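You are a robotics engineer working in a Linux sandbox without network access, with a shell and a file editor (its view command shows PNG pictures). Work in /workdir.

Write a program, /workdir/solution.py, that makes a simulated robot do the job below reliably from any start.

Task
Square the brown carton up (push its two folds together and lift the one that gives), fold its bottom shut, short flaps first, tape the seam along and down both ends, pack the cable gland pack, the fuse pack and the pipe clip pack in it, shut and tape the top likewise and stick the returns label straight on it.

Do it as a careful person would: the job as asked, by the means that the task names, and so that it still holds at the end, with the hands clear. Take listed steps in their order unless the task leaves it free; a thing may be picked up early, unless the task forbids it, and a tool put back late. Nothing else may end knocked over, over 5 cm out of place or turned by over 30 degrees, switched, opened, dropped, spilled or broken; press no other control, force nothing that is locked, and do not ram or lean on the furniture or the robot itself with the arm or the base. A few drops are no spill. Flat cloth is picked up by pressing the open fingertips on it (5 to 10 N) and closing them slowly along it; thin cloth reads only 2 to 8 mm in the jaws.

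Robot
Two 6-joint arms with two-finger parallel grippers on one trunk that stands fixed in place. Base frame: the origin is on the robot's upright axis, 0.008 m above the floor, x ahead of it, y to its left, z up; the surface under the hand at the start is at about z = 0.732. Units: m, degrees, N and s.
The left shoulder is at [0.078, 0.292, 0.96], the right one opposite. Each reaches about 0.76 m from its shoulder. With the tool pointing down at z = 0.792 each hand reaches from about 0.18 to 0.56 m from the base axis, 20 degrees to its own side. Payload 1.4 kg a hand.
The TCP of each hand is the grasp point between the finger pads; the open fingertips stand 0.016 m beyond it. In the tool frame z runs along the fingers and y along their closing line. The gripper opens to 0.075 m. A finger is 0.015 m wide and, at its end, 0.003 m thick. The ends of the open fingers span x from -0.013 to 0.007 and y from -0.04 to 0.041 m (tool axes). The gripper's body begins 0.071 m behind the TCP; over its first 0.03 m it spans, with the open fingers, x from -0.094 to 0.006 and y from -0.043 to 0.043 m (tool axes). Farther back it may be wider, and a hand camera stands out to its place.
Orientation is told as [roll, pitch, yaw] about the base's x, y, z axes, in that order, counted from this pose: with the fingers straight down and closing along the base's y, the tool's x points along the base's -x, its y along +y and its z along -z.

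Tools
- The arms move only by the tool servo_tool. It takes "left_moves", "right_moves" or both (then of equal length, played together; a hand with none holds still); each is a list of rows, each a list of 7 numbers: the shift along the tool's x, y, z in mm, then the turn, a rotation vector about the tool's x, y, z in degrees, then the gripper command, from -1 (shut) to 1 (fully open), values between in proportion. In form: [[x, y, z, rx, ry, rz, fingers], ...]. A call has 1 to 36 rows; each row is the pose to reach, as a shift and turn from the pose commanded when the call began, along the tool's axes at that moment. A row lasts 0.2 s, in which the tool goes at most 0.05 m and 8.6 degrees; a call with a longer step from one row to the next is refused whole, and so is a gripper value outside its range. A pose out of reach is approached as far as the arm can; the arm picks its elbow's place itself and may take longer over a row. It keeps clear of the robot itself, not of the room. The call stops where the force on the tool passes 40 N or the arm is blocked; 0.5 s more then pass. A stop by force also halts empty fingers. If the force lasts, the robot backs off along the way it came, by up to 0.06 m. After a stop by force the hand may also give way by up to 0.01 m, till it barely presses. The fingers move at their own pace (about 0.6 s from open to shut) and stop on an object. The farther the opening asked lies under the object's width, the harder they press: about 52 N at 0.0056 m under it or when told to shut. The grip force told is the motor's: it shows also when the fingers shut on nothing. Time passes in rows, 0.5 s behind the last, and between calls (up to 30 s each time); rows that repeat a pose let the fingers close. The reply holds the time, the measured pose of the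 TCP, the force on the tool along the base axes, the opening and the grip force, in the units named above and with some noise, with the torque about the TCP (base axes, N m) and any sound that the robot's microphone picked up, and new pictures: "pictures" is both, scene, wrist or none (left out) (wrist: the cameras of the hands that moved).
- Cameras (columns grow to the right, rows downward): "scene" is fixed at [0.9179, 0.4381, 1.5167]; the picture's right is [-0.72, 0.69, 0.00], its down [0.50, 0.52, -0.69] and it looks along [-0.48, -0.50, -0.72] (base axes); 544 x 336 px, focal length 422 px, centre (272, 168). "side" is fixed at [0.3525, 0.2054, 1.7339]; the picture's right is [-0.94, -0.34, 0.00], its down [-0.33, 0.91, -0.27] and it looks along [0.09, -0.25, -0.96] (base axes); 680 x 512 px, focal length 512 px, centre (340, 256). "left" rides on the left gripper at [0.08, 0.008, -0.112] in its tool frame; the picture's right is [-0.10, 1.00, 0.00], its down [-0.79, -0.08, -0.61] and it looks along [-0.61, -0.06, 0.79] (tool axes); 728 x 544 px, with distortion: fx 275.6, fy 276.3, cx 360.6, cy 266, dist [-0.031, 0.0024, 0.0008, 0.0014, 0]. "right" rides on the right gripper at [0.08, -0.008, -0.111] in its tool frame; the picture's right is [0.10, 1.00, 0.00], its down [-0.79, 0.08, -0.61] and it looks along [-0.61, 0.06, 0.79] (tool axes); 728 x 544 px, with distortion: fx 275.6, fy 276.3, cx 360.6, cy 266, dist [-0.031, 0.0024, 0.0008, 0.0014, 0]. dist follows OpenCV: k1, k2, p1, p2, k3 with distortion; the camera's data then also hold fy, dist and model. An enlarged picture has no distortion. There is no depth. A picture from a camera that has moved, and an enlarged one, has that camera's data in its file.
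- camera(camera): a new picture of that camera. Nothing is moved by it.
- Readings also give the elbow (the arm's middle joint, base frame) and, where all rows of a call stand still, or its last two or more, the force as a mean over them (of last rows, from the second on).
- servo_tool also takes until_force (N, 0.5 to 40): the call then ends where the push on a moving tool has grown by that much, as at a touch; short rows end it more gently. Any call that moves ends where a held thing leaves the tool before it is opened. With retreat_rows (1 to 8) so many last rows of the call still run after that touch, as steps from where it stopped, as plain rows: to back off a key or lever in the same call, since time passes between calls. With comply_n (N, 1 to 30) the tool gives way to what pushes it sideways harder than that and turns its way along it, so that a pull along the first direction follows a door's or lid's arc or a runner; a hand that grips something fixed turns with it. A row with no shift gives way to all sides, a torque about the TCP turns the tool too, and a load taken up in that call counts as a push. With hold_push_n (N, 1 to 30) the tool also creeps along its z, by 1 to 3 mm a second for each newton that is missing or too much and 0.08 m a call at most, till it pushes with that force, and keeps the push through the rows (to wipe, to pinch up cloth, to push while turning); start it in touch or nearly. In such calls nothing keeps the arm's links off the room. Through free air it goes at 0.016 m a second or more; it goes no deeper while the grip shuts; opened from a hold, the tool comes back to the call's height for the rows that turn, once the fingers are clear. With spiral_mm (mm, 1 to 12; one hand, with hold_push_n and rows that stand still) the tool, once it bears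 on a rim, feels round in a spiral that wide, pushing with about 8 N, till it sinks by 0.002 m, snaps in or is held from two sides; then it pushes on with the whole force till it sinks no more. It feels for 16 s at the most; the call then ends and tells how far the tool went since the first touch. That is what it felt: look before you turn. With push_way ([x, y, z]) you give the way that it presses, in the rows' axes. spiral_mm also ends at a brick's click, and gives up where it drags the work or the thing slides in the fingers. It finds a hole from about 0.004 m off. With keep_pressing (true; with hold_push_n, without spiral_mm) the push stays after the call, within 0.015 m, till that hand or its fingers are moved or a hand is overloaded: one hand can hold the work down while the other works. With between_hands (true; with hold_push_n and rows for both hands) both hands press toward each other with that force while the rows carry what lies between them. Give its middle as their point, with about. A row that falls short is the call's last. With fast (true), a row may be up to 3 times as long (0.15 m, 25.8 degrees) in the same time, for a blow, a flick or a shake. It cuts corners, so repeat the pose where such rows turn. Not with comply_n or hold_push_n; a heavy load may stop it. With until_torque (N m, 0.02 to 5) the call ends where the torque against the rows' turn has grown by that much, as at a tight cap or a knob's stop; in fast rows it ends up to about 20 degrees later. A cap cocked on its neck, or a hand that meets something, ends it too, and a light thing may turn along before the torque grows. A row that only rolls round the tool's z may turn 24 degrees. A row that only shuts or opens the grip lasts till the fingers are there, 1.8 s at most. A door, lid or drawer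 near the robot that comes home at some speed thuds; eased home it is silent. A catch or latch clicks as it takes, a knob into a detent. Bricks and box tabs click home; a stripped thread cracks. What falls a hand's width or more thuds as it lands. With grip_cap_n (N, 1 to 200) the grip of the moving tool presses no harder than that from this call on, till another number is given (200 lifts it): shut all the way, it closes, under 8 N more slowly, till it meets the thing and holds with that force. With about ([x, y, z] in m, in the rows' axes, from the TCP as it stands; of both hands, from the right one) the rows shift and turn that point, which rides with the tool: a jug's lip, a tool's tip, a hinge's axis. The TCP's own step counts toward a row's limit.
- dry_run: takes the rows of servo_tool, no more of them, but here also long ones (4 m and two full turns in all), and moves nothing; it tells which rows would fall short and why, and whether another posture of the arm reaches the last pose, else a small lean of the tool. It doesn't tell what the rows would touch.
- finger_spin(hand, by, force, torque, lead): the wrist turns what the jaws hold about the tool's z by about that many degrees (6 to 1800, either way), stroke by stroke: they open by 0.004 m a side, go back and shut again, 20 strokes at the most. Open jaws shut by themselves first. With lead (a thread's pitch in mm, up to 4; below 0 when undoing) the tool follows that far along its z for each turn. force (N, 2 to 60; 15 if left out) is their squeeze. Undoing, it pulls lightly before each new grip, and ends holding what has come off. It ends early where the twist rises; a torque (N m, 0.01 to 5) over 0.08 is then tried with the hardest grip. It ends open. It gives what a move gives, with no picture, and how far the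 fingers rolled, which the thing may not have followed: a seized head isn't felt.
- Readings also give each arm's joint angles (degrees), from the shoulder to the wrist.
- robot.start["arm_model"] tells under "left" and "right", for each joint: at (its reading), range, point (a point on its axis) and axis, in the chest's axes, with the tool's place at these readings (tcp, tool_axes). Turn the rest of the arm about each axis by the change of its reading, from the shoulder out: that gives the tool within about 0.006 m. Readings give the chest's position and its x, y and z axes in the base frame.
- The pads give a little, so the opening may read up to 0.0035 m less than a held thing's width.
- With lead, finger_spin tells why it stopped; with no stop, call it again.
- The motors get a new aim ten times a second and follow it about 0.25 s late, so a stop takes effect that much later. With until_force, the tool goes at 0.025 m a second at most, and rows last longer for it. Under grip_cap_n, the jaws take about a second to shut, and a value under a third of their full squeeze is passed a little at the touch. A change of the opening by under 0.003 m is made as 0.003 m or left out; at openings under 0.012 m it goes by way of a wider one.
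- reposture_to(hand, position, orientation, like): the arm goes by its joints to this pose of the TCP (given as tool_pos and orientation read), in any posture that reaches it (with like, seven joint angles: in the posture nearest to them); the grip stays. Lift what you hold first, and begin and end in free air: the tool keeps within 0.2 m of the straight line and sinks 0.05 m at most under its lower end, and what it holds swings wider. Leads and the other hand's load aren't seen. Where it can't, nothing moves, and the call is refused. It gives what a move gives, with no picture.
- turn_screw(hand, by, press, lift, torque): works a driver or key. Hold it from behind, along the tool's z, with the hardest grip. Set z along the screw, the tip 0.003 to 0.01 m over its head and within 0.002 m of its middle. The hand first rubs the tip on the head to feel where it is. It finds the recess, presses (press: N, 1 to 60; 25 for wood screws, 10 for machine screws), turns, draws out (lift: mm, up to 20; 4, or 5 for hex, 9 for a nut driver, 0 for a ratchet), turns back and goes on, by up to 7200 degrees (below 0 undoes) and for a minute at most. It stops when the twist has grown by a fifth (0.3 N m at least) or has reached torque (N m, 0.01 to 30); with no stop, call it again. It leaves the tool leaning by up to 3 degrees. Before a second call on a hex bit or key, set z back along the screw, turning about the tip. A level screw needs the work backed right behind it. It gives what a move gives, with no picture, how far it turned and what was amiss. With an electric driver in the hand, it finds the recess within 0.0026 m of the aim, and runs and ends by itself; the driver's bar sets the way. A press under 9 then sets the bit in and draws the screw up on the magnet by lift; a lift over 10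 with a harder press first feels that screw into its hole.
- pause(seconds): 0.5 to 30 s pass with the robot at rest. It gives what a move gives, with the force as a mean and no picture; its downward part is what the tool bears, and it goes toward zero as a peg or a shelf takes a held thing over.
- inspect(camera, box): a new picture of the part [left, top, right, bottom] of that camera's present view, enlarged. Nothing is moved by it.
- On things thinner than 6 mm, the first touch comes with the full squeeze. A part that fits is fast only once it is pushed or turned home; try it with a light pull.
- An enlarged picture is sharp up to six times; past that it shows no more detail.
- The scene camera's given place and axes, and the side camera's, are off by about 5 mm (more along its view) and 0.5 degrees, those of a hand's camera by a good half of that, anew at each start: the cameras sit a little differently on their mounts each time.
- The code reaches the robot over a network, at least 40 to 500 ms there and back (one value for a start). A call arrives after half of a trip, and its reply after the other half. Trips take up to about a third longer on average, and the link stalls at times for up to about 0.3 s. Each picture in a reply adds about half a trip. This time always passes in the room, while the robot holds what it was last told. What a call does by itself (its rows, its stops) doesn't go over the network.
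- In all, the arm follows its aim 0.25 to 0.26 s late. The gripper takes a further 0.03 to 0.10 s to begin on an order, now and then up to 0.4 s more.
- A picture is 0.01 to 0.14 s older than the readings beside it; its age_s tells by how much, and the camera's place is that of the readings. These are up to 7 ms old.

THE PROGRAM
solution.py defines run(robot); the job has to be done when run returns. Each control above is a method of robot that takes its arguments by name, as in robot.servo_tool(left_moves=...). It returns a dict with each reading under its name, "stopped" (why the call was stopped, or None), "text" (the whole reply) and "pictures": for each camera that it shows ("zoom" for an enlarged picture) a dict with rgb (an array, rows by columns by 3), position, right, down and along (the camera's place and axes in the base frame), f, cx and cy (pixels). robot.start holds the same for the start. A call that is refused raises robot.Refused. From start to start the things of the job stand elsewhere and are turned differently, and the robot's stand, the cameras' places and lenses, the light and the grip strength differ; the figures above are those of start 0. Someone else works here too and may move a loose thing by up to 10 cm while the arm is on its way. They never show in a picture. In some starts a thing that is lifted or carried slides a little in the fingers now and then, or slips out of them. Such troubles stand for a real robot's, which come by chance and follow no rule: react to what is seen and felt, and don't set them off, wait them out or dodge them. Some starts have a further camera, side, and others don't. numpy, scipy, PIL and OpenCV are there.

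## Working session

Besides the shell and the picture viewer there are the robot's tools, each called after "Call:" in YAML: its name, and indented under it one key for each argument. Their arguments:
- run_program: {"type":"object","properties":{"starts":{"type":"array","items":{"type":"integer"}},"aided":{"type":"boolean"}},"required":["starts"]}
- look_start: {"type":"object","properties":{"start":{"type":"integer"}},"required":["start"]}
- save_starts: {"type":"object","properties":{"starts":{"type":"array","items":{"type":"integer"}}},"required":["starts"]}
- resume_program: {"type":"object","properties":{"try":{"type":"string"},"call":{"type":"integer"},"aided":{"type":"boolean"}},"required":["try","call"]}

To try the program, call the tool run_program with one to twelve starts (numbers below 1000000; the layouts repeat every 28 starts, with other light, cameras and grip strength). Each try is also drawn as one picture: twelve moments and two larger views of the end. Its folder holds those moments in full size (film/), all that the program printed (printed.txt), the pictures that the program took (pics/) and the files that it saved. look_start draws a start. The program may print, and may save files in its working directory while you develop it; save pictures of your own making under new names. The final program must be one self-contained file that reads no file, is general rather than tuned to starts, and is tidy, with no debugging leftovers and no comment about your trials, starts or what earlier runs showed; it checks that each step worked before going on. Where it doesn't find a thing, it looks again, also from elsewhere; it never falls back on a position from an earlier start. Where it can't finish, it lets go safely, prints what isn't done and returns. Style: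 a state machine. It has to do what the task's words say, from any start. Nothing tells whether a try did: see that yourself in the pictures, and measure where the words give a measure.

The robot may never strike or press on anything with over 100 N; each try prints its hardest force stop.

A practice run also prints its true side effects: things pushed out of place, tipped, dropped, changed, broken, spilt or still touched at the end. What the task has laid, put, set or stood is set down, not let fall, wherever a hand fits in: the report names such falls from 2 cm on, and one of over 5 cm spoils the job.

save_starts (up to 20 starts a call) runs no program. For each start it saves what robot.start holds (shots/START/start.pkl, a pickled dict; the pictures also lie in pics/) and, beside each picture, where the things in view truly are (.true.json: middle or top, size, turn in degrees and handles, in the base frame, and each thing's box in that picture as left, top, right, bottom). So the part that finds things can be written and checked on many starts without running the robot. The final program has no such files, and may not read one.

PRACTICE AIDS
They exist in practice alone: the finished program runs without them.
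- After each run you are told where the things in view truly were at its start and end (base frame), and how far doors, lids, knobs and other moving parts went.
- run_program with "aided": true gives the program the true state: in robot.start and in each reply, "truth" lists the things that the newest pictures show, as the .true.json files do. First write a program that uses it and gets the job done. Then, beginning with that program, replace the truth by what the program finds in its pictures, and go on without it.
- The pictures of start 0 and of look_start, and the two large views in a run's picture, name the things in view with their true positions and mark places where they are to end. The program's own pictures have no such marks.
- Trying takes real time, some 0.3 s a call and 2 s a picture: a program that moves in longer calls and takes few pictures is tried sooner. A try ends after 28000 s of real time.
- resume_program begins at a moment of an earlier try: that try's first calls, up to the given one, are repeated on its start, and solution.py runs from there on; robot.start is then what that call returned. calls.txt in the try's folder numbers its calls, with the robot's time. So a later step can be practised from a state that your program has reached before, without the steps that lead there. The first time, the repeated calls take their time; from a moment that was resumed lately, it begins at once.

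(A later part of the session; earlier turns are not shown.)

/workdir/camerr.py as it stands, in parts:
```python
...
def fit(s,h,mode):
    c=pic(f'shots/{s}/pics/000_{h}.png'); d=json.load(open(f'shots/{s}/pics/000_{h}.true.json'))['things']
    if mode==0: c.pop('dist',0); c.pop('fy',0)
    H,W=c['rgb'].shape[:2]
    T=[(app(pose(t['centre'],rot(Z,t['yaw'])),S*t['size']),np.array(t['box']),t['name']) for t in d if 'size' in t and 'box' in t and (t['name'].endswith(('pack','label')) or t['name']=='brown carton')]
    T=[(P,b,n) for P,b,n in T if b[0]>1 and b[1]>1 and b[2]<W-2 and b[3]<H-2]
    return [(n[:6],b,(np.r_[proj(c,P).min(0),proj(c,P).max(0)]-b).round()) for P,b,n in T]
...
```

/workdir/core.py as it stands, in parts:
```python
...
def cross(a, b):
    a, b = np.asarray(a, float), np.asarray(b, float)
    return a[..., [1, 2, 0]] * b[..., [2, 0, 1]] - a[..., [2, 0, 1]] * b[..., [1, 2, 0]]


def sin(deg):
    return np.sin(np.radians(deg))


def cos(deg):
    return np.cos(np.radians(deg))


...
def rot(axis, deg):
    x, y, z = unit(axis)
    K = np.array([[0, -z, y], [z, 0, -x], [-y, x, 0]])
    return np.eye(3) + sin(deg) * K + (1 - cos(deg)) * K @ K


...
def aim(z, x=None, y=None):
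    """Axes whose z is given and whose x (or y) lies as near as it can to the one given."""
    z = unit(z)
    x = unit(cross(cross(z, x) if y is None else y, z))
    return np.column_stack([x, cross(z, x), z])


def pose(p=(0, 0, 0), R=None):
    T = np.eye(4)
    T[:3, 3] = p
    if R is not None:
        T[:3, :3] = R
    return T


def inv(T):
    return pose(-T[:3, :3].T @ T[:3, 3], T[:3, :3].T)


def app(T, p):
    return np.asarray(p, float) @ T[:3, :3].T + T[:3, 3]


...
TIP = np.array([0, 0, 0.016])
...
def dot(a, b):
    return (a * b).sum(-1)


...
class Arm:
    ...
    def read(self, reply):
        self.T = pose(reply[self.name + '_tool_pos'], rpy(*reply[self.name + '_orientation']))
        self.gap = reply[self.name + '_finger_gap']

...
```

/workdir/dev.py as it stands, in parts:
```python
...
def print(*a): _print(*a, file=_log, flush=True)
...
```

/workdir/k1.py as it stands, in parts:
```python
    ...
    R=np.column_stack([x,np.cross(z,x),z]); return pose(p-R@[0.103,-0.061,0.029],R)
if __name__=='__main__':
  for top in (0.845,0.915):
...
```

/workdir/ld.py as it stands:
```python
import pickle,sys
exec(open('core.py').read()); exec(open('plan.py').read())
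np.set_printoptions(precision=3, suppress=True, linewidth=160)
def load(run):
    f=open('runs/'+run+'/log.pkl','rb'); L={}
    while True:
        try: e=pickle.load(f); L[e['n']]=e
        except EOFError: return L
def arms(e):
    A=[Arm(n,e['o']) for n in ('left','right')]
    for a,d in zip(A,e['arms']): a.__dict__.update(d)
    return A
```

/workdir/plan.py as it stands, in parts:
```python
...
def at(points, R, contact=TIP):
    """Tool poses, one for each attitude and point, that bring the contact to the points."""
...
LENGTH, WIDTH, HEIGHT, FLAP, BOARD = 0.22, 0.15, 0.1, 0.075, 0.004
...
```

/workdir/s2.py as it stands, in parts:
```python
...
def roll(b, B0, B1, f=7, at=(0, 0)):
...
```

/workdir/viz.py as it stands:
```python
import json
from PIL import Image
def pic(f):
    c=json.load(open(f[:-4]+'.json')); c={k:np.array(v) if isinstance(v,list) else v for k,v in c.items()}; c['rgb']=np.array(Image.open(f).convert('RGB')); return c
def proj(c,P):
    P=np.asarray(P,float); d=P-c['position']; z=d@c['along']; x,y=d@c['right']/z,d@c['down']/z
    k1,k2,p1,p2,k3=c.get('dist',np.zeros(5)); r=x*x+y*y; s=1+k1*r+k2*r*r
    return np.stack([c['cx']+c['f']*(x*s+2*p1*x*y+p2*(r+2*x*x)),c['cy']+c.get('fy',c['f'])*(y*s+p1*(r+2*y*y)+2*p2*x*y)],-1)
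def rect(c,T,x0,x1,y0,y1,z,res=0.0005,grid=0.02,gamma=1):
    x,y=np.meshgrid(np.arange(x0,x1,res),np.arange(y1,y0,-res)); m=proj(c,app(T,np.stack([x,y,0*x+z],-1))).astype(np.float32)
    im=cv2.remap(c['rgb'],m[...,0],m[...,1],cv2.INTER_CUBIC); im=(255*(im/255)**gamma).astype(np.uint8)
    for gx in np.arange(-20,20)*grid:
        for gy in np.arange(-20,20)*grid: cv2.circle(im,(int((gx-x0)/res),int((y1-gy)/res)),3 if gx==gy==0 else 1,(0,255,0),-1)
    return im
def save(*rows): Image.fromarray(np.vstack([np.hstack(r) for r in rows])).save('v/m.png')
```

View /workdir/v/m.png

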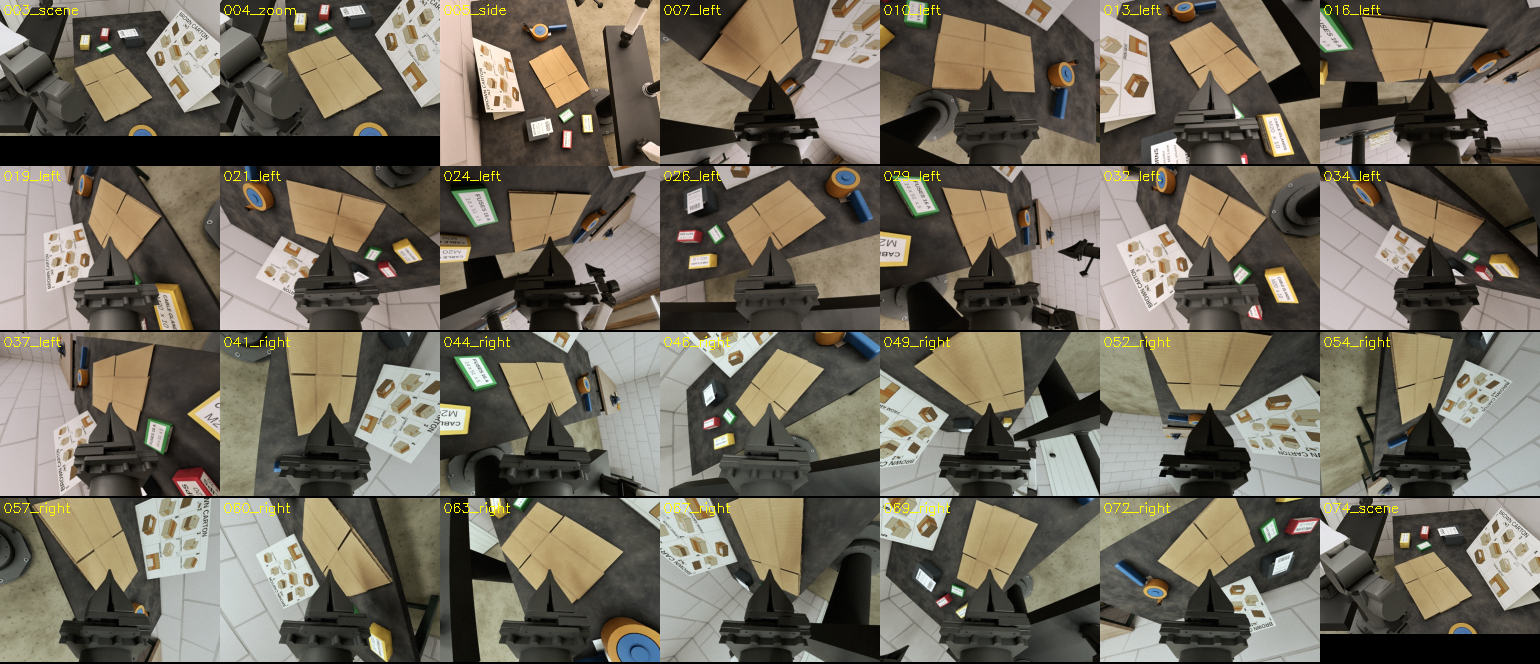

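```bash
cd /workdir && cat > see.py <<'EOF'


# ---------------------------------------------------------------- pictures

def cuboid(size, middle=(0, 0, 0)):
    return np.array([(x, y, z) for x in (-0.5, 0.5) for y in (-0.5, 0.5) for z in (-0.5, 0.5)]) * size + middle


def ramp(value, low, high):
    return np.clip((value - low) / (high - low), 0, 1)


def sample(image, px, outside=0):
    px = np.asarray(px, np.float32)
    return cv2.remap(image, px[..., 0], px[..., 1], cv2.INTER_LINEAR, borderValue=outside)


class View:
    """A picture without distortion, and the pose of its camera."""

    def __init__(self, camera, picture):
        self.camera = camera
        self.f = np.array([picture['f'], picture.get('fy', picture['f'])])
        self.centre = np.array([picture['cx'], picture['cy']]) - 0.5
        self.T = pose(picture['position'], aim(picture['along'], x=picture['right']))
        rgb = np.asarray(picture['rgb'], np.float32)
        if picture.get('dist') is not None:
            K = np.eye(3)
            K[:2] = np.column_stack([np.diag(self.f), self.centre])
            rgb = cv2.undistort(rgb, K, np.array(picture['dist'], float))
        self.rgb = cv2.GaussianBlur(rgb, (0, 0), 0.7)
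        self.hidden = cv2.dilate(np.uint8(rgb.max(-1) == 0), np.ones((5, 5)))

    def project(self, points):
        p = app(inv(self.T), points)
        return p[..., :2] / np.maximum(p[..., 2:], 0.01) * self.f + self.centre

    def rays(self, px):
        """The directions, in the camera's axes, in which it sees pixels."""
        xy = (px - self.centre) / self.f
        return np.concatenate([xy, np.ones_like(xy[..., :1])], -1)

    def mask(self, pieces):
        """Where convex pieces lie in the picture."""
        mask = np.zeros(self.hidden.shape, np.uint8)
        for piece in pieces:
            cv2.fillConvexPoly(mask, cv2.convexHull(self.project(piece).round().astype(np.int32)), 1)
        return mask

    def outline(self, pieces, step=0.006):
        """Points on the outline of convex pieces: their pixels, outward normals and the corners they lie between."""
        corners = np.concatenate(pieces)
        px = self.project(corners)
        ahead = app(inv(self.T), corners)[:, 2] > 0.02
        first, found = 0, []
        for piece in pieces:
            hull = first + cv2.convexHull(px[first:first + len(piece)].astype(np.float32), returnPoints=False)[:, 0]
            first += len(piece)
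            for i, j in zip(hull, np.roll(hull, -1)):
                count = int(np.linalg.norm(corners[i] - corners[j]) / step) * int(ahead[i] and ahead[j])
                found += [(i, j, (k + 0.5) / count) for k in range(count)]
        i, j, t = np.reshape(found, (-1, 3)).T
        ends = np.column_stack([i, j]).astype(int)
        along = px[ends[:, 1]] - px[ends[:, 0]]
        normals = along[:, ::-1] * [1, -1] / (np.linalg.norm(along, axis=1, keepdims=True) + 1e-9)
        return self.project(corners[ends[:, 0]] * (1 - t[:, None]) + corners[ends[:, 1]] * t[:, None]), normals, ends

    def edges(self, pieces, likeness, reach):
        """Looks across the outline for where the thing's colour ends. Returns the rays to these places,
        the corners they belong between, and how many places could be looked at."""
        px, normals, ends = self.outline(pieces)
        scale = self.f[0] / np.linalg.norm(np.concatenate(pieces).mean(0) - self.T[:3, 3])
        half = int(reach * scale) + 6
        if not len(px):
            return np.zeros((0, 3)), ends, 0
        lines = px[:, None] + np.arange(-half, half + 1)[:, None] * normals[:, None]
        hidden = sample(self.hidden, lines, 1) > 0
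        seen = ~hidden[:, half - 3:half + 4].any(1) & ~sample(self.mask(pieces), lines[:, half + 2:half + 4]).any(1)
        drop = cv2.filter2D(sample(likeness, lines), -1, np.array([[1, 1, 1, 0, -1, -1, -1]]) / 3)
        drop[cv2.dilate(np.uint8(hidden), np.ones((1, 7))) > 0] = 0
        best = 4 + (drop - 0.2 * np.abs(np.linspace(-1, 1, 2 * half + 1)))[:, 4:-4].argmax(1)
        rows = np.arange(len(px))
        near = best[:, None] + np.arange(-2, 3)
        change = np.abs(np.gradient(sample(self.rgb, lines), axis=1)).sum(-1)[rows[:, None], near] ** 4 + 1e-9
        offset = (change * near).sum(1) / change.sum(1) - half
        good = seen & (drop[rows, best] > 0.3)
        return self.rays(px + offset[:, None] * normals)[good], ends[good], seen.sum()


def misses(camera, corners, rays, ends):
    """How far rays from a camera pass by the edges between corners."""
    a, b = np.moveaxis(app(inv(camera), corners)[ends], 1, 0)
    normal = cross(a, b)
    return (dot(normal, rays) / np.linalg.norm(normal, axis=1) / np.linalg.norm(rays, axis=1)
            * np.linalg.norm(a + b, axis=1) / 2)


def tube(angle, low=-0.1255, high=0.1255):
    """The four walls with their flaps straight, at an angle between the walls."""
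    across = 0.075 * np.array([cos(angle), sin(angle), 0])
    pieces = []
    for s in (1, -1):
        pieces.append(cuboid((LENGTH, BOARD, high - low), (0, s * BOARD / 2, (low + high) / 2)) + s * across)
        short = cuboid((WIDTH, BOARD, high - low - 0.007), (0, -s * BOARD / 2, (low + high) / 2))
        pieces.append(short @ rot(Z, angle).T + s * 0.11 * X)
    return pieces
EOF
cat > cal1.py <<'EOF'
exec(open('ld.py').read()); exec(open('viz.py').read()); exec(open('see.py').read())
import glob
def small(v): return pose(v[:3],Rotation.from_rotvec(v[3:],degrees=True).as_matrix())
def data(run):
    L=load(run); calls=[l.split() for l in open('runs/%s/calls.txt'%run)]
    ns=[int(c[0]) for c in calls if c[-1]=='camera' and int(c[0]) in L]
    fs=[f for f in sorted(glob.glob('runs/%s/pics/*t.png'%run)) if '/000_' not in f]
    assert len(ns)==len(fs),(ns,fs)
    c=L[1]['truth']['brown carton']; C=pose(np.array(c['centre'])-[0,0,.002],rot(Z,c['yaw']))@pose([0.075,0,0.0066],rot(X,90))
    return C,[(f,L[n]) for f,n in zip(fs,ns)]
if __name__=='__main__':
  out={}
  for s in (1,7,13,22):
    C,D=data('063_start%d'%s); pieces=[app(C,p) for p in tube(2)]; corners=np.concatenate(pieces); out[s]=[C]
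    for f,e in D:
        v=View(f.split('_')[-1][:-4],pic(f)); T0=v.T; arm=[a for a in arms(e) if a.name==v.camera][0]
        w=np.log((v.rgb[...,0]+6)/(v.rgb[...,2]+6)); w0=np.median(w[v.mask(pieces)>0]); like=ramp(w,w0-0.25,w0-0.08).astype('f4')
        x=np.zeros(6)
        for reach in (0.04,0.02,0.008,0.004):
            rays,ends,n=v.edges(pieces,like,reach)
            r=least_squares(lambda x:np.r_[misses(T0@small(x),corners,rays,ends)/(reach/6),x/[.02,.02,.02,6,6,6]],x,loss='cauchy',x_scale=[.005]*3+[1]*3); x=r.x; v.T=T0@small(x)
        m=misses(v.T,corners,rays,ends); tip=app(v.T@inv(T0)@arm.T,TIP)-app(arm.T,TIP)
        if s in (13,): print(v.camera[0],n,len(m),'%.2f %.2f'%(np.mean(np.abs(m)<.002),1000*np.median(np.abs(m))),(x*[1e3,1e3,1e3,1,1,1]).round(1),(tip*1e3).round(1))
        out[s].append(dict(sign=arm.sign,tool=arm.T,T0=T0,T=v.T,rays=rays,ends=ends,lead=arm.lead,n=n))
    print(s,np.round([np.mean(np.abs(misses(d['T'],corners,d['rays'],d['ends']))<.002)*len(d['rays'])/d['n'] for d in out[s][1:]],1))
  pickle.dump(out,open('cal.pkl','wb'))
EOF
time python3 cal1.py
```

```text
1 [0.9 0.7 0.7 0.8 0.7 0.7 0.8 0.8 0.7 0.7 0.8 0.8 0.8 0.7 0.7 0.7 0.7 0.8 0.8 0.7 0.8 0.7 0.8 0.8]
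7 [0.8 0.7 0.8 0.8 0.7 0.7 0.8 0.7 0.8 0.8 0.8 0.8 0.9 0.7 0.7 0.8 0.7 0.8 0.9 0.8 0.8 0.8 0.8 0.7]
l 188 165 0.94 0.28 [-1.9 -5.8  0.5  0.5 -1.1  1.1] [-0.1  3.6 -7.8]
l 228 205 0.85 0.22 [ -0.1 -12.3   2.   -0.8  -1.5   0.4] [ 7.1  8.3 -1.9]
l 268 233 0.80 0.32 [ 8.2 -7.1 -0.6 -0.4 -1.3  1.1] [-5.5 -5.1  2.5]
l 259 253 0.79 0.63 [-5.2  2.5 -2.9  1.2 -0.6  0.5] [-2.3  7.  -1.2]
l 232 186 0.94 0.23 [ 2.8  1.9  3.8  0.5 -0.1  0.8] [ 1.5  0.5 -4.4]
l 258 254 0.85 0.34 [-2.9  6.1  3.5  1.3  0.7  1.2] [ 3.8  1.8 -0.1]
l 256 251 0.76 0.68 [-3.2  2.   2.1  0.6 -0.9  0.8] [-4.4  1.4 -3.5]
l 268 246 0.86 0.42 [ -6.3 -13.2   1.4  -1.5  -0.6   0.9] [9.9 7.  0.8]
l 246 212 0.84 0.41 [-5.8 -4.7  4.9 -0.3 -0.9  1.4] [ 4.2  2.  -8.9]
l 281 240 0.64 0.92 [-79.4 -22.3 -17.7  -3.    7.8   6.3] [ 26.1 -35.   44.2]
l 268 268 0.84 0.57 [ 0.3 -0.5  1.3  0.5  0.2  1.7] [ 0.2  0.2 -2.4]
l 242 214 0.83 0.37 [ 0.2 -0.4  2.1  0.8 -0.3  0.3] [-0.2 -2.9 -1. ]
r 154 134 0.97 0.11 [-3.6 -2.5  8.3 -2.5  0.9  0.6] [ 5.6 -5.3 -6.1]
r 250 204 0.86 0.39 [-4.5 12.  -0.7  3.3 -1.8  3.1] [-3.5  6.8 -4.9]
r 288 253 0.86 0.50 [ 7.   1.4 -9.5  1.6 -3.2  0.5] [ 0.5 -2.4 10.3]
r 195 191 0.90 0.15 [ 1.1  4.9  6.5  3.4 -0.8 -0.8] [ 0.5  3.5 -5.8]
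r 190 184 0.99 0.13 [ 0.6 -6.5  5.  -1.5  1.1  4.2] [ 5.5 -0.9 -4.4]
r 249 226 0.89 0.26 [ 7.8  0.4 -5.4 -1.1  1.   2.4] [ 2.3  4.9 11.3]
r 169 128 0.97 0.19 [-7.7  9.1 13.6  0.1  3.2  1.8] [  7.5 -11.1  -9.1]
r 206 170 0.93 0.35 [16.8  6.9  2.9 -0.5 -4.6  1.1] [-1.6  9.6 -1.9]
r 284 251 0.82 0.27 [ -3.1 -10.3  14.3  -2.8   1.2   0.5] [ -2.7   6.2 -13.4]
r 183 170 0.88 0.19 [ 2.4  8.9  1.7  2.7 -1.  -0.8] [-0.5  1.5  1.3]
r 307 259 0.79 0.36 [-18.    3.2  -2.7   2.2   0.5   1.7] [12.3  9.9  5.5]
r 242 235 0.82 0.39 [ 8.  -7.2  6.1 -2.6 -1.3 -0.3] [ 4.9  4.5 -4.4]
13 [0.8 0.8 0.7 0.8 0.8 0.8 0.7 0.8 0.7 0.5 0.8 0.7 0.8 0.7 0.8 0.9 1.  0.8 0.7 0.8 0.7 0.8 0.7 0.8]
22 [0.9 0.7 0.8 0.8 0.8 0.8 0.7 0.8 0.8 0.8 0.6 0.7 0.7 0.8 0.8 0.8 0.8 0.7 0.8 0.8 0.8 0.9 0.7 0.7]
real	0m7.205s
user	0m7.257s
sys	0m0.367s
```

```bash
cd /workdir && ls && wc -l *.py && cat core.py
```

```text
base.py
cal.pkl
cal1.py
camerr.py
core.py
dev.py
e1.py
e10.py
e11.py
e12.py
e13.py
e14.py
e15.py
e16.py
e2.py
e3.py
e4.py
e5.py
e6.py
e7.py
e8.py
e9.py
fake.py
fr.py
g.py
guard.py
k1.py
k2.py
kin.py
last.sh
ld.py
log.pkl
log.txt
map1.py
map2.py
mk.py
mont.py
p1.py
p2.py
pics
plan.py
plan_old.py
runs
s1.py
s2.py
s3.py
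s4.py
s5.py
s6.py
see.py
sheet.py
shots
show.sh
solution.py
start0
summ.py
t.py
top.py
v
viz.py
   194 base.py
    26 cal1.py
    13 camerr.py
   422 core.py
    72 dev.py
    21 e1.py
    18 e10.py
    15 e11.py
    19 e12.py
    16 e13.py
    21 e14.py
    14 e15.py
    20 e16.py
    24 e2.py
    26 e3.py
    15 e4.py
    24 e5.py
     2 e6.py
    12 e7.py
    13 e8.py
    24 e9.py
    21 fake.py
    13 fr.py
    19 g.py
    17 guard.py
    18 k1.py
    19 k2.py
    72 kin.py
    12 ld.py
    17 map1.py
    17 map2.py
    11 mk.py
    13 mont.py
    97 p1.py
    27 p2.py
   102 plan.py
    58 plan_old.py
    27 s1.py
    63 s2.py
    43 s3.py
    51 s4.py
    39 s5.py
    14 s6.py
   106 see.py
    14 sheet.py
   617 solution.py
    10 summ.py
    29 t.py
    22 top.py
    15 viz.py
  2594 total
import re
from collections import namedtuple

import cv2
import numpy as np
from scipy.optimize import least_squares
from scipy.spatial.distance import cdist
from scipy.spatial.transform import Rotation

X, Y, Z = np.eye(3)
DOWN = np.diag([-1.0, 1.0, -1.0])


class Setback(Exception):
    """A step did not come out as it should."""


# ---------------------------------------------------------------- geometry

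def unit(v):
    v = np.asarray(v, float)
    return v / np.linalg.norm(v)


def cross(a, b):
    a, b = np.asarray(a, float), np.asarray(b, float)
    return a[..., [1, 2, 0]] * b[..., [2, 0, 1]] - a[..., [2, 0, 1]] * b[..., [1, 2, 0]]


def sin(deg):
    return np.sin(np.radians(deg))


def cos(deg):
    return np.cos(np.radians(deg))


def wrap(deg, period=360):
    return (deg + period / 2) % period - period / 2


def heading(v):
    return np.degrees(np.arctan2(v[1], v[0]))


def rot(axis, deg):
    x, y, z = unit(axis)
    K = np.array([[0, -z, y], [z, 0, -x], [-y, x, 0]])
    return np.eye(3) + sin(deg) * K + (1 - cos(deg)) * K @ K


def rotvec(R):
    return Rotation.from_matrix(R).as_rotvec(degrees=True)


def rpy(roll, pitch, yaw):
    return rot(Z, yaw) @ rot(Y, pitch) @ rot(X, roll) @ DOWN


def aim(z, x=None, y=None):
    """Axes whose z is given and whose x (or y) lies as near as it can to the one given."""
    z = unit(z)
    x = unit(cross(cross(z, x) if y is None else y, z))
    return np.column_stack([x, cross(z, x), z])


def pose(p=(0, 0, 0), R=None):
    T = np.eye(4)
    T[:3, 3] = p
    if R is not None:
        T[:3, :3] = R
    return T


def inv(T):
    return pose(-T[:3, :3].T @ T[:3, 3], T[:3, :3].T)


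def app(T, p):
    return np.asarray(p, float) @ T[:3, :3].T + T[:3, 3]


def shifted(T, d):
    return pose(T[:3, 3] + d, T[:3, :3])


def turned(T, point, axis, deg):
    R = rot(axis, deg)
    return pose(point - R @ point, R) @ T


def apart(A, B):
    """Distance and angle between two poses."""
    c = (np.trace(A[:3, :3].T @ B[:3, :3]) - 1) / 2
    return np.linalg.norm(A[:3, 3] - B[:3, 3]), np.degrees(np.arccos(np.clip(c, -1, 1)))


def blend(A, B, t):
    w = rotvec(A[:3, :3].T @ B[:3, :3])
    R = A[:3, :3] @ Rotation.from_rotvec(w * t, degrees=True).as_matrix()
    return pose(A[:3, 3] * (1 - t) + B[:3, 3] * t, R)


# ---------------------------------------------------------------- the arms

JOINT_LOW = np.array([-148, -88, 2, -88, 2, -118.0])
JOINT_HIGH = np.array([173, 118, 175, 88, 178, 118.0])
STIFFNESS = np.array([80, 80, 80, 10, 10, 10.0])        # N m per radian
DEAD_BAND = np.array([0.1, 0.6, 0.5, 0.6, 0.4, 0.3])    # degrees by which friction holds a joint back
UPPER_ARM, FOREARM, WRIST_LINK, ELBOW_OFFSET = 0.264, 0.2522, 0.074, np.radians(13.76)
WRIST = np.array([-0.0441, 0, -0.1664])                 # in tool axes
TIP = np.array([0, 0, 0.016])
OPEN = 0.075


def dot(a, b):
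    return (a * b).sum(-1)


def ik(sign, T):
    """Joint angles of the left (+1) or right (-1) arm for tool poses, and the reach left over."""
    x, z = T[..., :3, 0], T[..., :3, 2]
    W = T[..., :3, 3] + T[..., :3, :3] @ WRIST - [0.06, 0.3 * sign, 0.96]
    az = np.arctan2(W[..., 1], W[..., 0])
    out = np.multiply.outer(np.cos(az), X) + np.multiply.outer(np.sin(az), Y)
    phi = np.arctan2(dot(z, out), z[..., 2]) % (2 * np.pi)
    r = dot(W, out) - 0.02 - WRIST_LINK * np.sin(phi)
    h = W[..., 2] - WRIST_LINK * np.cos(phi)
    span = np.hypot(r, h)
    bend = np.arccos(np.clip((span ** 2 - UPPER_ARM ** 2 - FOREARM ** 2) / (2 * UPPER_ARM * FOREARM), -1, 1))
    q2 = np.arctan2(r, h) - np.arctan2(FOREARM * np.sin(bend), UPPER_ARM + FOREARM * np.cos(bend))
    q3 = bend + ELBOW_OFFSET
    q5 = np.pi / 2 + sign * np.arcsin(np.clip(cross(out, z)[..., 2], -1, 1))
    a5 = -np.cos(phi)[..., None] * out + np.multiply.outer(np.sin(phi), Z)
    q6 = sign * np.arctan2(dot(cross(a5, x), z), -dot(a5, x))
    return np.degrees(np.stack([-sign * az, q2, q3, phi - q2 - q3, q5, q6], -1)), UPPER_ARM + FOREARM - span


def fk(sign, q):
    """Tool poses for joint angles, with a point on and the direction of each joint's axis."""
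    q = np.moveaxis(np.radians(q), -1, 0)[..., None]
    out = np.cos(q[0]) * X - sign * np.sin(q[0]) * Y
    side = cross(Z, out)

    def lean(a):
        return np.sin(a) * out + np.cos(a) * Z

    base = np.array([0.06, 0.3 * sign, 0.96]) + 0 * out
    shoulder = base + 0.02 * out
    elbow = shoulder + UPPER_ARM * lean(q[1])
    cuff = elbow + FOREARM * lean(q[1] + q[2] - ELBOW_OFFSET)
    phi = q[1] + q[2] + q[3]
    wrist = cuff + WRIST_LINK * lean(phi)
    a5 = lean(phi - np.pi / 2)
    z = np.sin(q[4]) * lean(phi) - sign * np.cos(q[4]) * side
    x = sign * np.sin(q[5]) * cross(z, a5) - np.cos(q[5]) * a5
    T = np.zeros(x.shape[:-1] + (4, 4))
    T[..., :3, :] = np.stack([x, cross(z, x), z, wrist - WRIST[0] * x - WRIST[2] * z], -1)
    T[..., 3, 3] = 1
    return (T, np.stack([base, shoulder, elbow, cuff, wrist, wrist], -2),
            np.stack([0 * out - sign * Z, side, side, side, sign * a5, -sign * z], -2))


def leeway(sign, T):
    """How far poses are inside the arm's limits, in degrees or millimetres of reach."""
    q, slack = ik(sign, T)
    return np.minimum(np.minimum(q - JOINT_LOW, JOINT_HIGH - q).min(-1), slack * 1000)


# Balls (x, y, z, radius; millimetres, tool axes) that enclose one finger and the rest of the hand.
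FINGER_BALLS = np.array([(1, 1, 12, 5), (-3, 2, 0, 8), (-3, 4, -16, 9), (-18, 4, -18, 9), (-6, 10, -34, 12),
                         (-30, 10, -36, 12), (-8, 13, -55, 14), (-33, 13, -55, 14), (-58, 13, -55, 14),
                         (-83, 13, -60, 14)]) / 1000
HAND_BALLS = np.array([(x, y, -75, 18) for x in (-9, -44, -79) for y in (-30, 0, 30)]
                      + [(-44, 0, z, 34) for z in (-105, -135, -165, -190)]
                      + [(x, 0, -122, 10) for x in (0, 20, 40, 60)] + [(87, 0, -122, 17), (-83, 0, -100, 20)]) / 1000


class Block:
    """An oriented box that the arms keep clear of."""

    def __init__(self, T, size, middle=(0, 0, 0)):
        self.T, self.half = T @ pose(middle), np.asarray(size, float) / 2

    def distance(self, points):
        d = np.abs((points - self.T[:3, 3]) @ self.T[:3, :3]) - self.half
        return np.linalg.norm(np.maximum(d, 0), axis=-1) + np.minimum(d.max(-1), 0)


class Balls:
    """Balls (x, y, z, radius) that an arm keeps clear of."""

    def __init__(self, balls):
        self.balls = balls

    def distance(self, points):
        d = cdist(points.reshape(-1, 3), self.balls[:, :3]) - self.balls[:, 3]
        return d.min(1).reshape(points.shape[:-1])


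TRUNK = [Block(pose((0.0, 0, 0.8)), (0.22, 0.8, 0.16)), Block(pose((-0.03, 0, 1.3)), (0.08, 0.08, 1.0)),
         Block(pose((0.06, 0.3, 0.9)), (0.08, 0.08, 0.16)), Block(pose((0.06, -0.3, 0.9)), (0.08, 0.08, 0.16))]


class Way:
    """A waypoint: where the tool is to be, the force it is to exert there and its opening."""

    def __init__(self, T, force=(0, 0, 0), gap=None):
        self.T, self.force, self.gap = T, np.asarray(force, float), gap


class Arm:
    """One soft arm. Commands lead the wanted pose by what load and friction take away."""

    def __init__(self, name, reply):
        self.name, self.sign = name, 1 if name == 'left' else -1
        self.read(reply)
        self.order = self.gap
        self.carry()
        self.halted()

    def read(self, reply):
        self.T = pose(reply[self.name + '_tool_pos'], rpy(*reply[self.name + '_orientation']))
        self.gap = reply[self.name + '_finger_gap']

    def halted(self):
        self.command, self.goal = self.T, self.T
        self.force, self.lead, self.trim = np.zeros(3), np.zeros(6), np.zeros(6)

    def carry(self, weight=0.0, middle=TIP, contact=TIP, balls=()):
        """Tells the arm what it holds: its weight, middle, working point and shape, in tool axes."""
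        self.weight, self.middle, self.contact, self.load = weight, middle, contact, np.reshape(balls, (-1, 4))

    def balls(self, q, gap=None):
        """The balls that enclose the arm and its load at these joint angles."""
        finger = FINGER_BALLS + [0, (self.gap if gap is None else gap) / 2, 0, 0]
        local = np.vstack([finger, finger * [1, -1, 1, 1], HAND_BALLS, self.load])
        T, joints, axes = fk(self.sign, q)
        hand = np.swapaxes(T[..., :3, :3] @ local[:, :3].T, -1, -2) + T[..., None, :3, 3]
        elbow, cuff, wrist = joints[..., 2, :], joints[..., 3, :], joints[..., 4, :]
        crook = elbow + 0.24 * cross(cuff - elbow, axes[..., 2, :])
        links = [wrist + d * self.sign * axes[..., 4, :] for d in (0.035, 0.065)]
        links += [cuff + t * (crook - cuff) for t in np.linspace(0, 1, 6)] + [elbow]
        middles = np.concatenate([hand, np.stack(links, -2)], -2)
        radii = np.concatenate([local[:, 3], [0.046, 0.046, 0.046, 0.048, 0.052, 0.06, 0.068, 0.068, 0.06]])
        return np.concatenate([middles, np.broadcast_to(radii[:, None], middles.shape[:-1] + (1,))], -1)

    def clearance(self, q, obstacles, gap=None):
        balls = self.balls(q, gap)
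        return np.min([(o.distance(balls[..., :3]) - balls[..., 3]).min(-1) for o in obstacles], 0)

    def route(self, T, obstacles, gap, margin=0.025):
        """Poses that lead the arm to T past the obstacles when joined in joint space, or None."""
        ends = np.array([ik(self.sign, self.goal)[0], ik(self.sign, T)[0]])
        room = np.minimum(self.clearance(ends, obstacles, gap) - 0.003, margin)

        def free(a, b):
            q = np.linspace(a, b, int(np.abs(b - a).max() / 2.5) + 2)
            need = np.minimum((room + 0.0006 * np.abs(q[:, None] - ends).max(-1)).min(1), margin)
            return (self.clearance(q, obstacles, gap) >= need).all()

        if free(*ends):
            return [T]
        rng = np.random.default_rng(0)
        trees, weight = ([[ends[0]]], [[ends[1]]]), np.array([1, 1, 0.8, 0.5, 0.4, 0.2])
        for i in range(1500):
            spread = (8 + i / 15) / np.sqrt(weight)
            q = np.clip(rng.normal(ends[0] + rng.random() * (ends[1] - ends[0]), spread), JOINT_LOW + 8, JOINT_HIGH - 8)
            if q[2] < 25 or np.abs(ik(self.sign, fk(self.sign, q)[0])[0] - q).max() > 1 or not free(q, q):
                continue
            joined = []
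            for tree in trees:
                near = sorted(tree, key=lambda path: np.linalg.norm((path[-1] - q) * weight))[:3]
                path = next((path for path in near if free(path[-1], q)), None)
                if path is not None:
                    tree.append(path + [q])
                    joined.append(path)
            if len(joined) == 2:
                path, at, poses = joined[0] + [q] + joined[1][::-1], 0, []
                while at < len(path) - 1:
                    at = next(k for k in range(len(path) - 1, at, -1) if k == at + 1 or free(path[at], path[k]))
                    poses.append(fk(self.sign, path[at])[0])
                return poses
        return None

    def levers(self, q, point):
        """Motion of a point of the tool per radian of each joint."""
        T, points, axes = fk(self.sign, q)
        return cross(axes, app(T, point) - points)

    def step(self, T, force):
        """Moves the goal on to T and returns the command that brings the tool there."""
        q = ik(self.sign, T)[0]
        change = q - ik(self.sign, self.goal)[0]
        self.lead = np.clip(self.lead + change / 0.4, -1, 1)
        self.trim = self.trim * np.exp(-np.abs(change).max() / 25)
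        self.goal, self.force = T, force
        torque = self.levers(q, self.contact) @ force + self.levers(q, self.middle) @ (self.weight * Z)
        return fk(self.sign, q + np.degrees(torque / STIFFNESS) + self.lead * DEAD_BAND + self.trim)[0]

    def error(self):
        """Where the contact point is, less where it is meant to be."""
        return app(self.T, self.contact) - app(self.goal, self.contact)

    def correct(self, blocked=()):
        """Works the remaining error into the next command, except along blocked directions."""
        goal = shifted(self.goal, sum((d * (d @ self.error()) for d in blocked), np.zeros(3)))
        miss = ik(self.sign, goal)[0] - ik(self.sign, self.T)[0]
        off = np.abs(miss) > 0.12
        self.trim = self.trim + 0.8 * miss * off
        self.lead = np.where(off & (miss * self.lead < 0), 0.5 * np.sign(miss), self.lead)

    def push(self):
        """The force that the contact point exerts, reckoned from how far the joints are bent."""
        q = ik(self.sign, self.T)[0]
        torque = STIFFNESS * np.radians(ik(self.sign, self.command)[0] - q)
        torque -= self.levers(q, self.middle) @ (self.weight * Z)
        trust = 1 / (STIFFNESS * (DEAD_BAND + 0.1))
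        return np.linalg.lstsq(self.levers(q, self.contact) * trust[:, None], torque * trust, rcond=None)[0]


class Body:
    """Both arms and the cameras."""

    def __init__(self, robot):
        self.robot = robot
        self.left, self.right = self.arms = Arm('left', robot.start), Arm('right', robot.start)

    def take(self, reply):
        for arm in self.arms:
            arm.read(reply)
        return reply

    def move(self, left=None, right=None, speed=0.2, rest=0, by_joints=False, **options):
        """Leads the arms through waypoints together. Returns False if a stop cut that short."""
        ways = {}
        for arm, way in ((self.left, left), (self.right, right)):
            if way is not None:
                ways[arm] = [w if isinstance(w, Way) else Way(w) for w in (way if isinstance(way, list) else [way])]
        rows = []
        for i in range(max(map(len, ways.values()))):
            legs = {arm: (Way(arm.goal, arm.force, arm.order), way[min(i, len(way) - 1)]) for arm, way in ways.items()}
            count = max(self.rows_for(arm, a.T, b.T, speed, by_joints) for arm, (a, b) in legs.items())
            for t in np.arange(1, count + 1) / count:
                rows.append({})
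                for arm, (a, b) in legs.items():
                    if by_joints:
                        T = fk(arm.sign, (1 - t) * ik(arm.sign, a.T)[0] + t * ik(arm.sign, b.T)[0])[0]
                    else:
                        T = blend(a.T, b.T, t)
                    arm.order = a.gap if b.gap is None else b.gap if by_joints else (1 - t) * a.gap + t * b.gap
                    rows[-1][arm] = arm.step(T, (1 - t) * a.force + t * b.force), arm.order
        return self.play(rows + rows[-1:] * rest, options)

    @staticmethod
    def rows_for(arm, A, B, speed, by_joints):
        length, angle = apart(A, B)
        if by_joints:
            angle = max(angle, np.abs(ik(arm.sign, A)[0] - ik(arm.sign, B)[0]).max())
        return max(1, int(np.ceil(max(length / (0.2 * speed), angle / min(8.3, 3 + 25 * speed)))))

    def play(self, rows, options):
        """Sends rows of commands. Something that slides out of a hand which carries nothing is no reason to stop."""
        while rows:
            batch, last = [], {arm: arm.command for arm in rows[0]}
            for row in rows:
                parts = max(self.rows_for(arm, last[arm], T, 0.24, False) for arm, (T, _) in row.items())
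                batch += [{arm: (blend(last[arm], T, (k + 1) / parts), gap) for arm, (T, gap) in row.items()}
                          for k in range(parts)]
                last = {arm: T for arm, (T, _) in row.items()}
            moves = {}
            for arm in last:
                steps = [(inv(arm.command) @ row[arm][0], row[arm][1]) for row in batch[:36]]
                moves[arm.name + '_moves'] = [
                    [*(1000 * D[:3, 3]).tolist(), *rotvec(D[:3, :3]).tolist(), min(1.0, float(2 * gap / OPEN - 1))]
                    for D, gap in steps]
                arm.command = batch[:36][-1][arm][0]
            reply = self.take(self.robot.servo_tool(**moves, **options))
            stop = reply['stopped'] or ('would meet' in reply['text'] and 'the arms are in each other\'s way')
            rows = batch[int(re.search(r'\d+|$', stop).group() or 36) if stop else 36:]
            if stop and 'left the tool' in stop and not any(arm.weight and arm.name + ' hand' in stop for arm in last):
                rows = rows or batch[-1:]
                for arm in last:
                    arm.command = arm.T
            elif stop:
                for arm in last:
                    arm.halted()
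                return False
        return True

    def go(self, arm, way, **options):
        return self.move(**{arm.name: way}, **options)

    def other(self, arm):
        return self.right if arm is self.left else self.left

    def travel(self, arm, T, obstacles, gap=None):
        """Takes an arm to T through free air."""
        other = self.other(arm)
        obstacles = obstacles + TRUNK + [Balls(other.balls(ik(other.sign, other.T)[0]))]
        poses = arm.route(T, obstacles, max(arm.gap, gap or 0))
        if poses is None:
            raise Setback('no free way for the %s arm' % arm.name)
        if not self.go(arm, [Way(P, gap=gap) for P in poses], by_joints=True):
            raise Setback('the %s arm met something on its way' % arm.name)

    def settle(self, *arms, within=0.002, blocked=(), tries=3):
        """Corrects the arms until their contact points are where they are meant to be."""
        for _ in range(tries):
            off = [arm for arm in arms if
                   np.linalg.norm(arm.error() - sum((d * (d @ arm.error()) for d in blocked), np.zeros(3))) > within]
            if not off:
                return
            for arm in off:
                arm.correct(blocked)
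            self.move(**{arm.name: Way(arm.goal, arm.force) for arm in off})

    def grip(self, arm, gap, cap=200):
        self.go(arm, Way(arm.goal, arm.force, gap), rest=7, grip_cap_n=cap)
        return arm.gap
```

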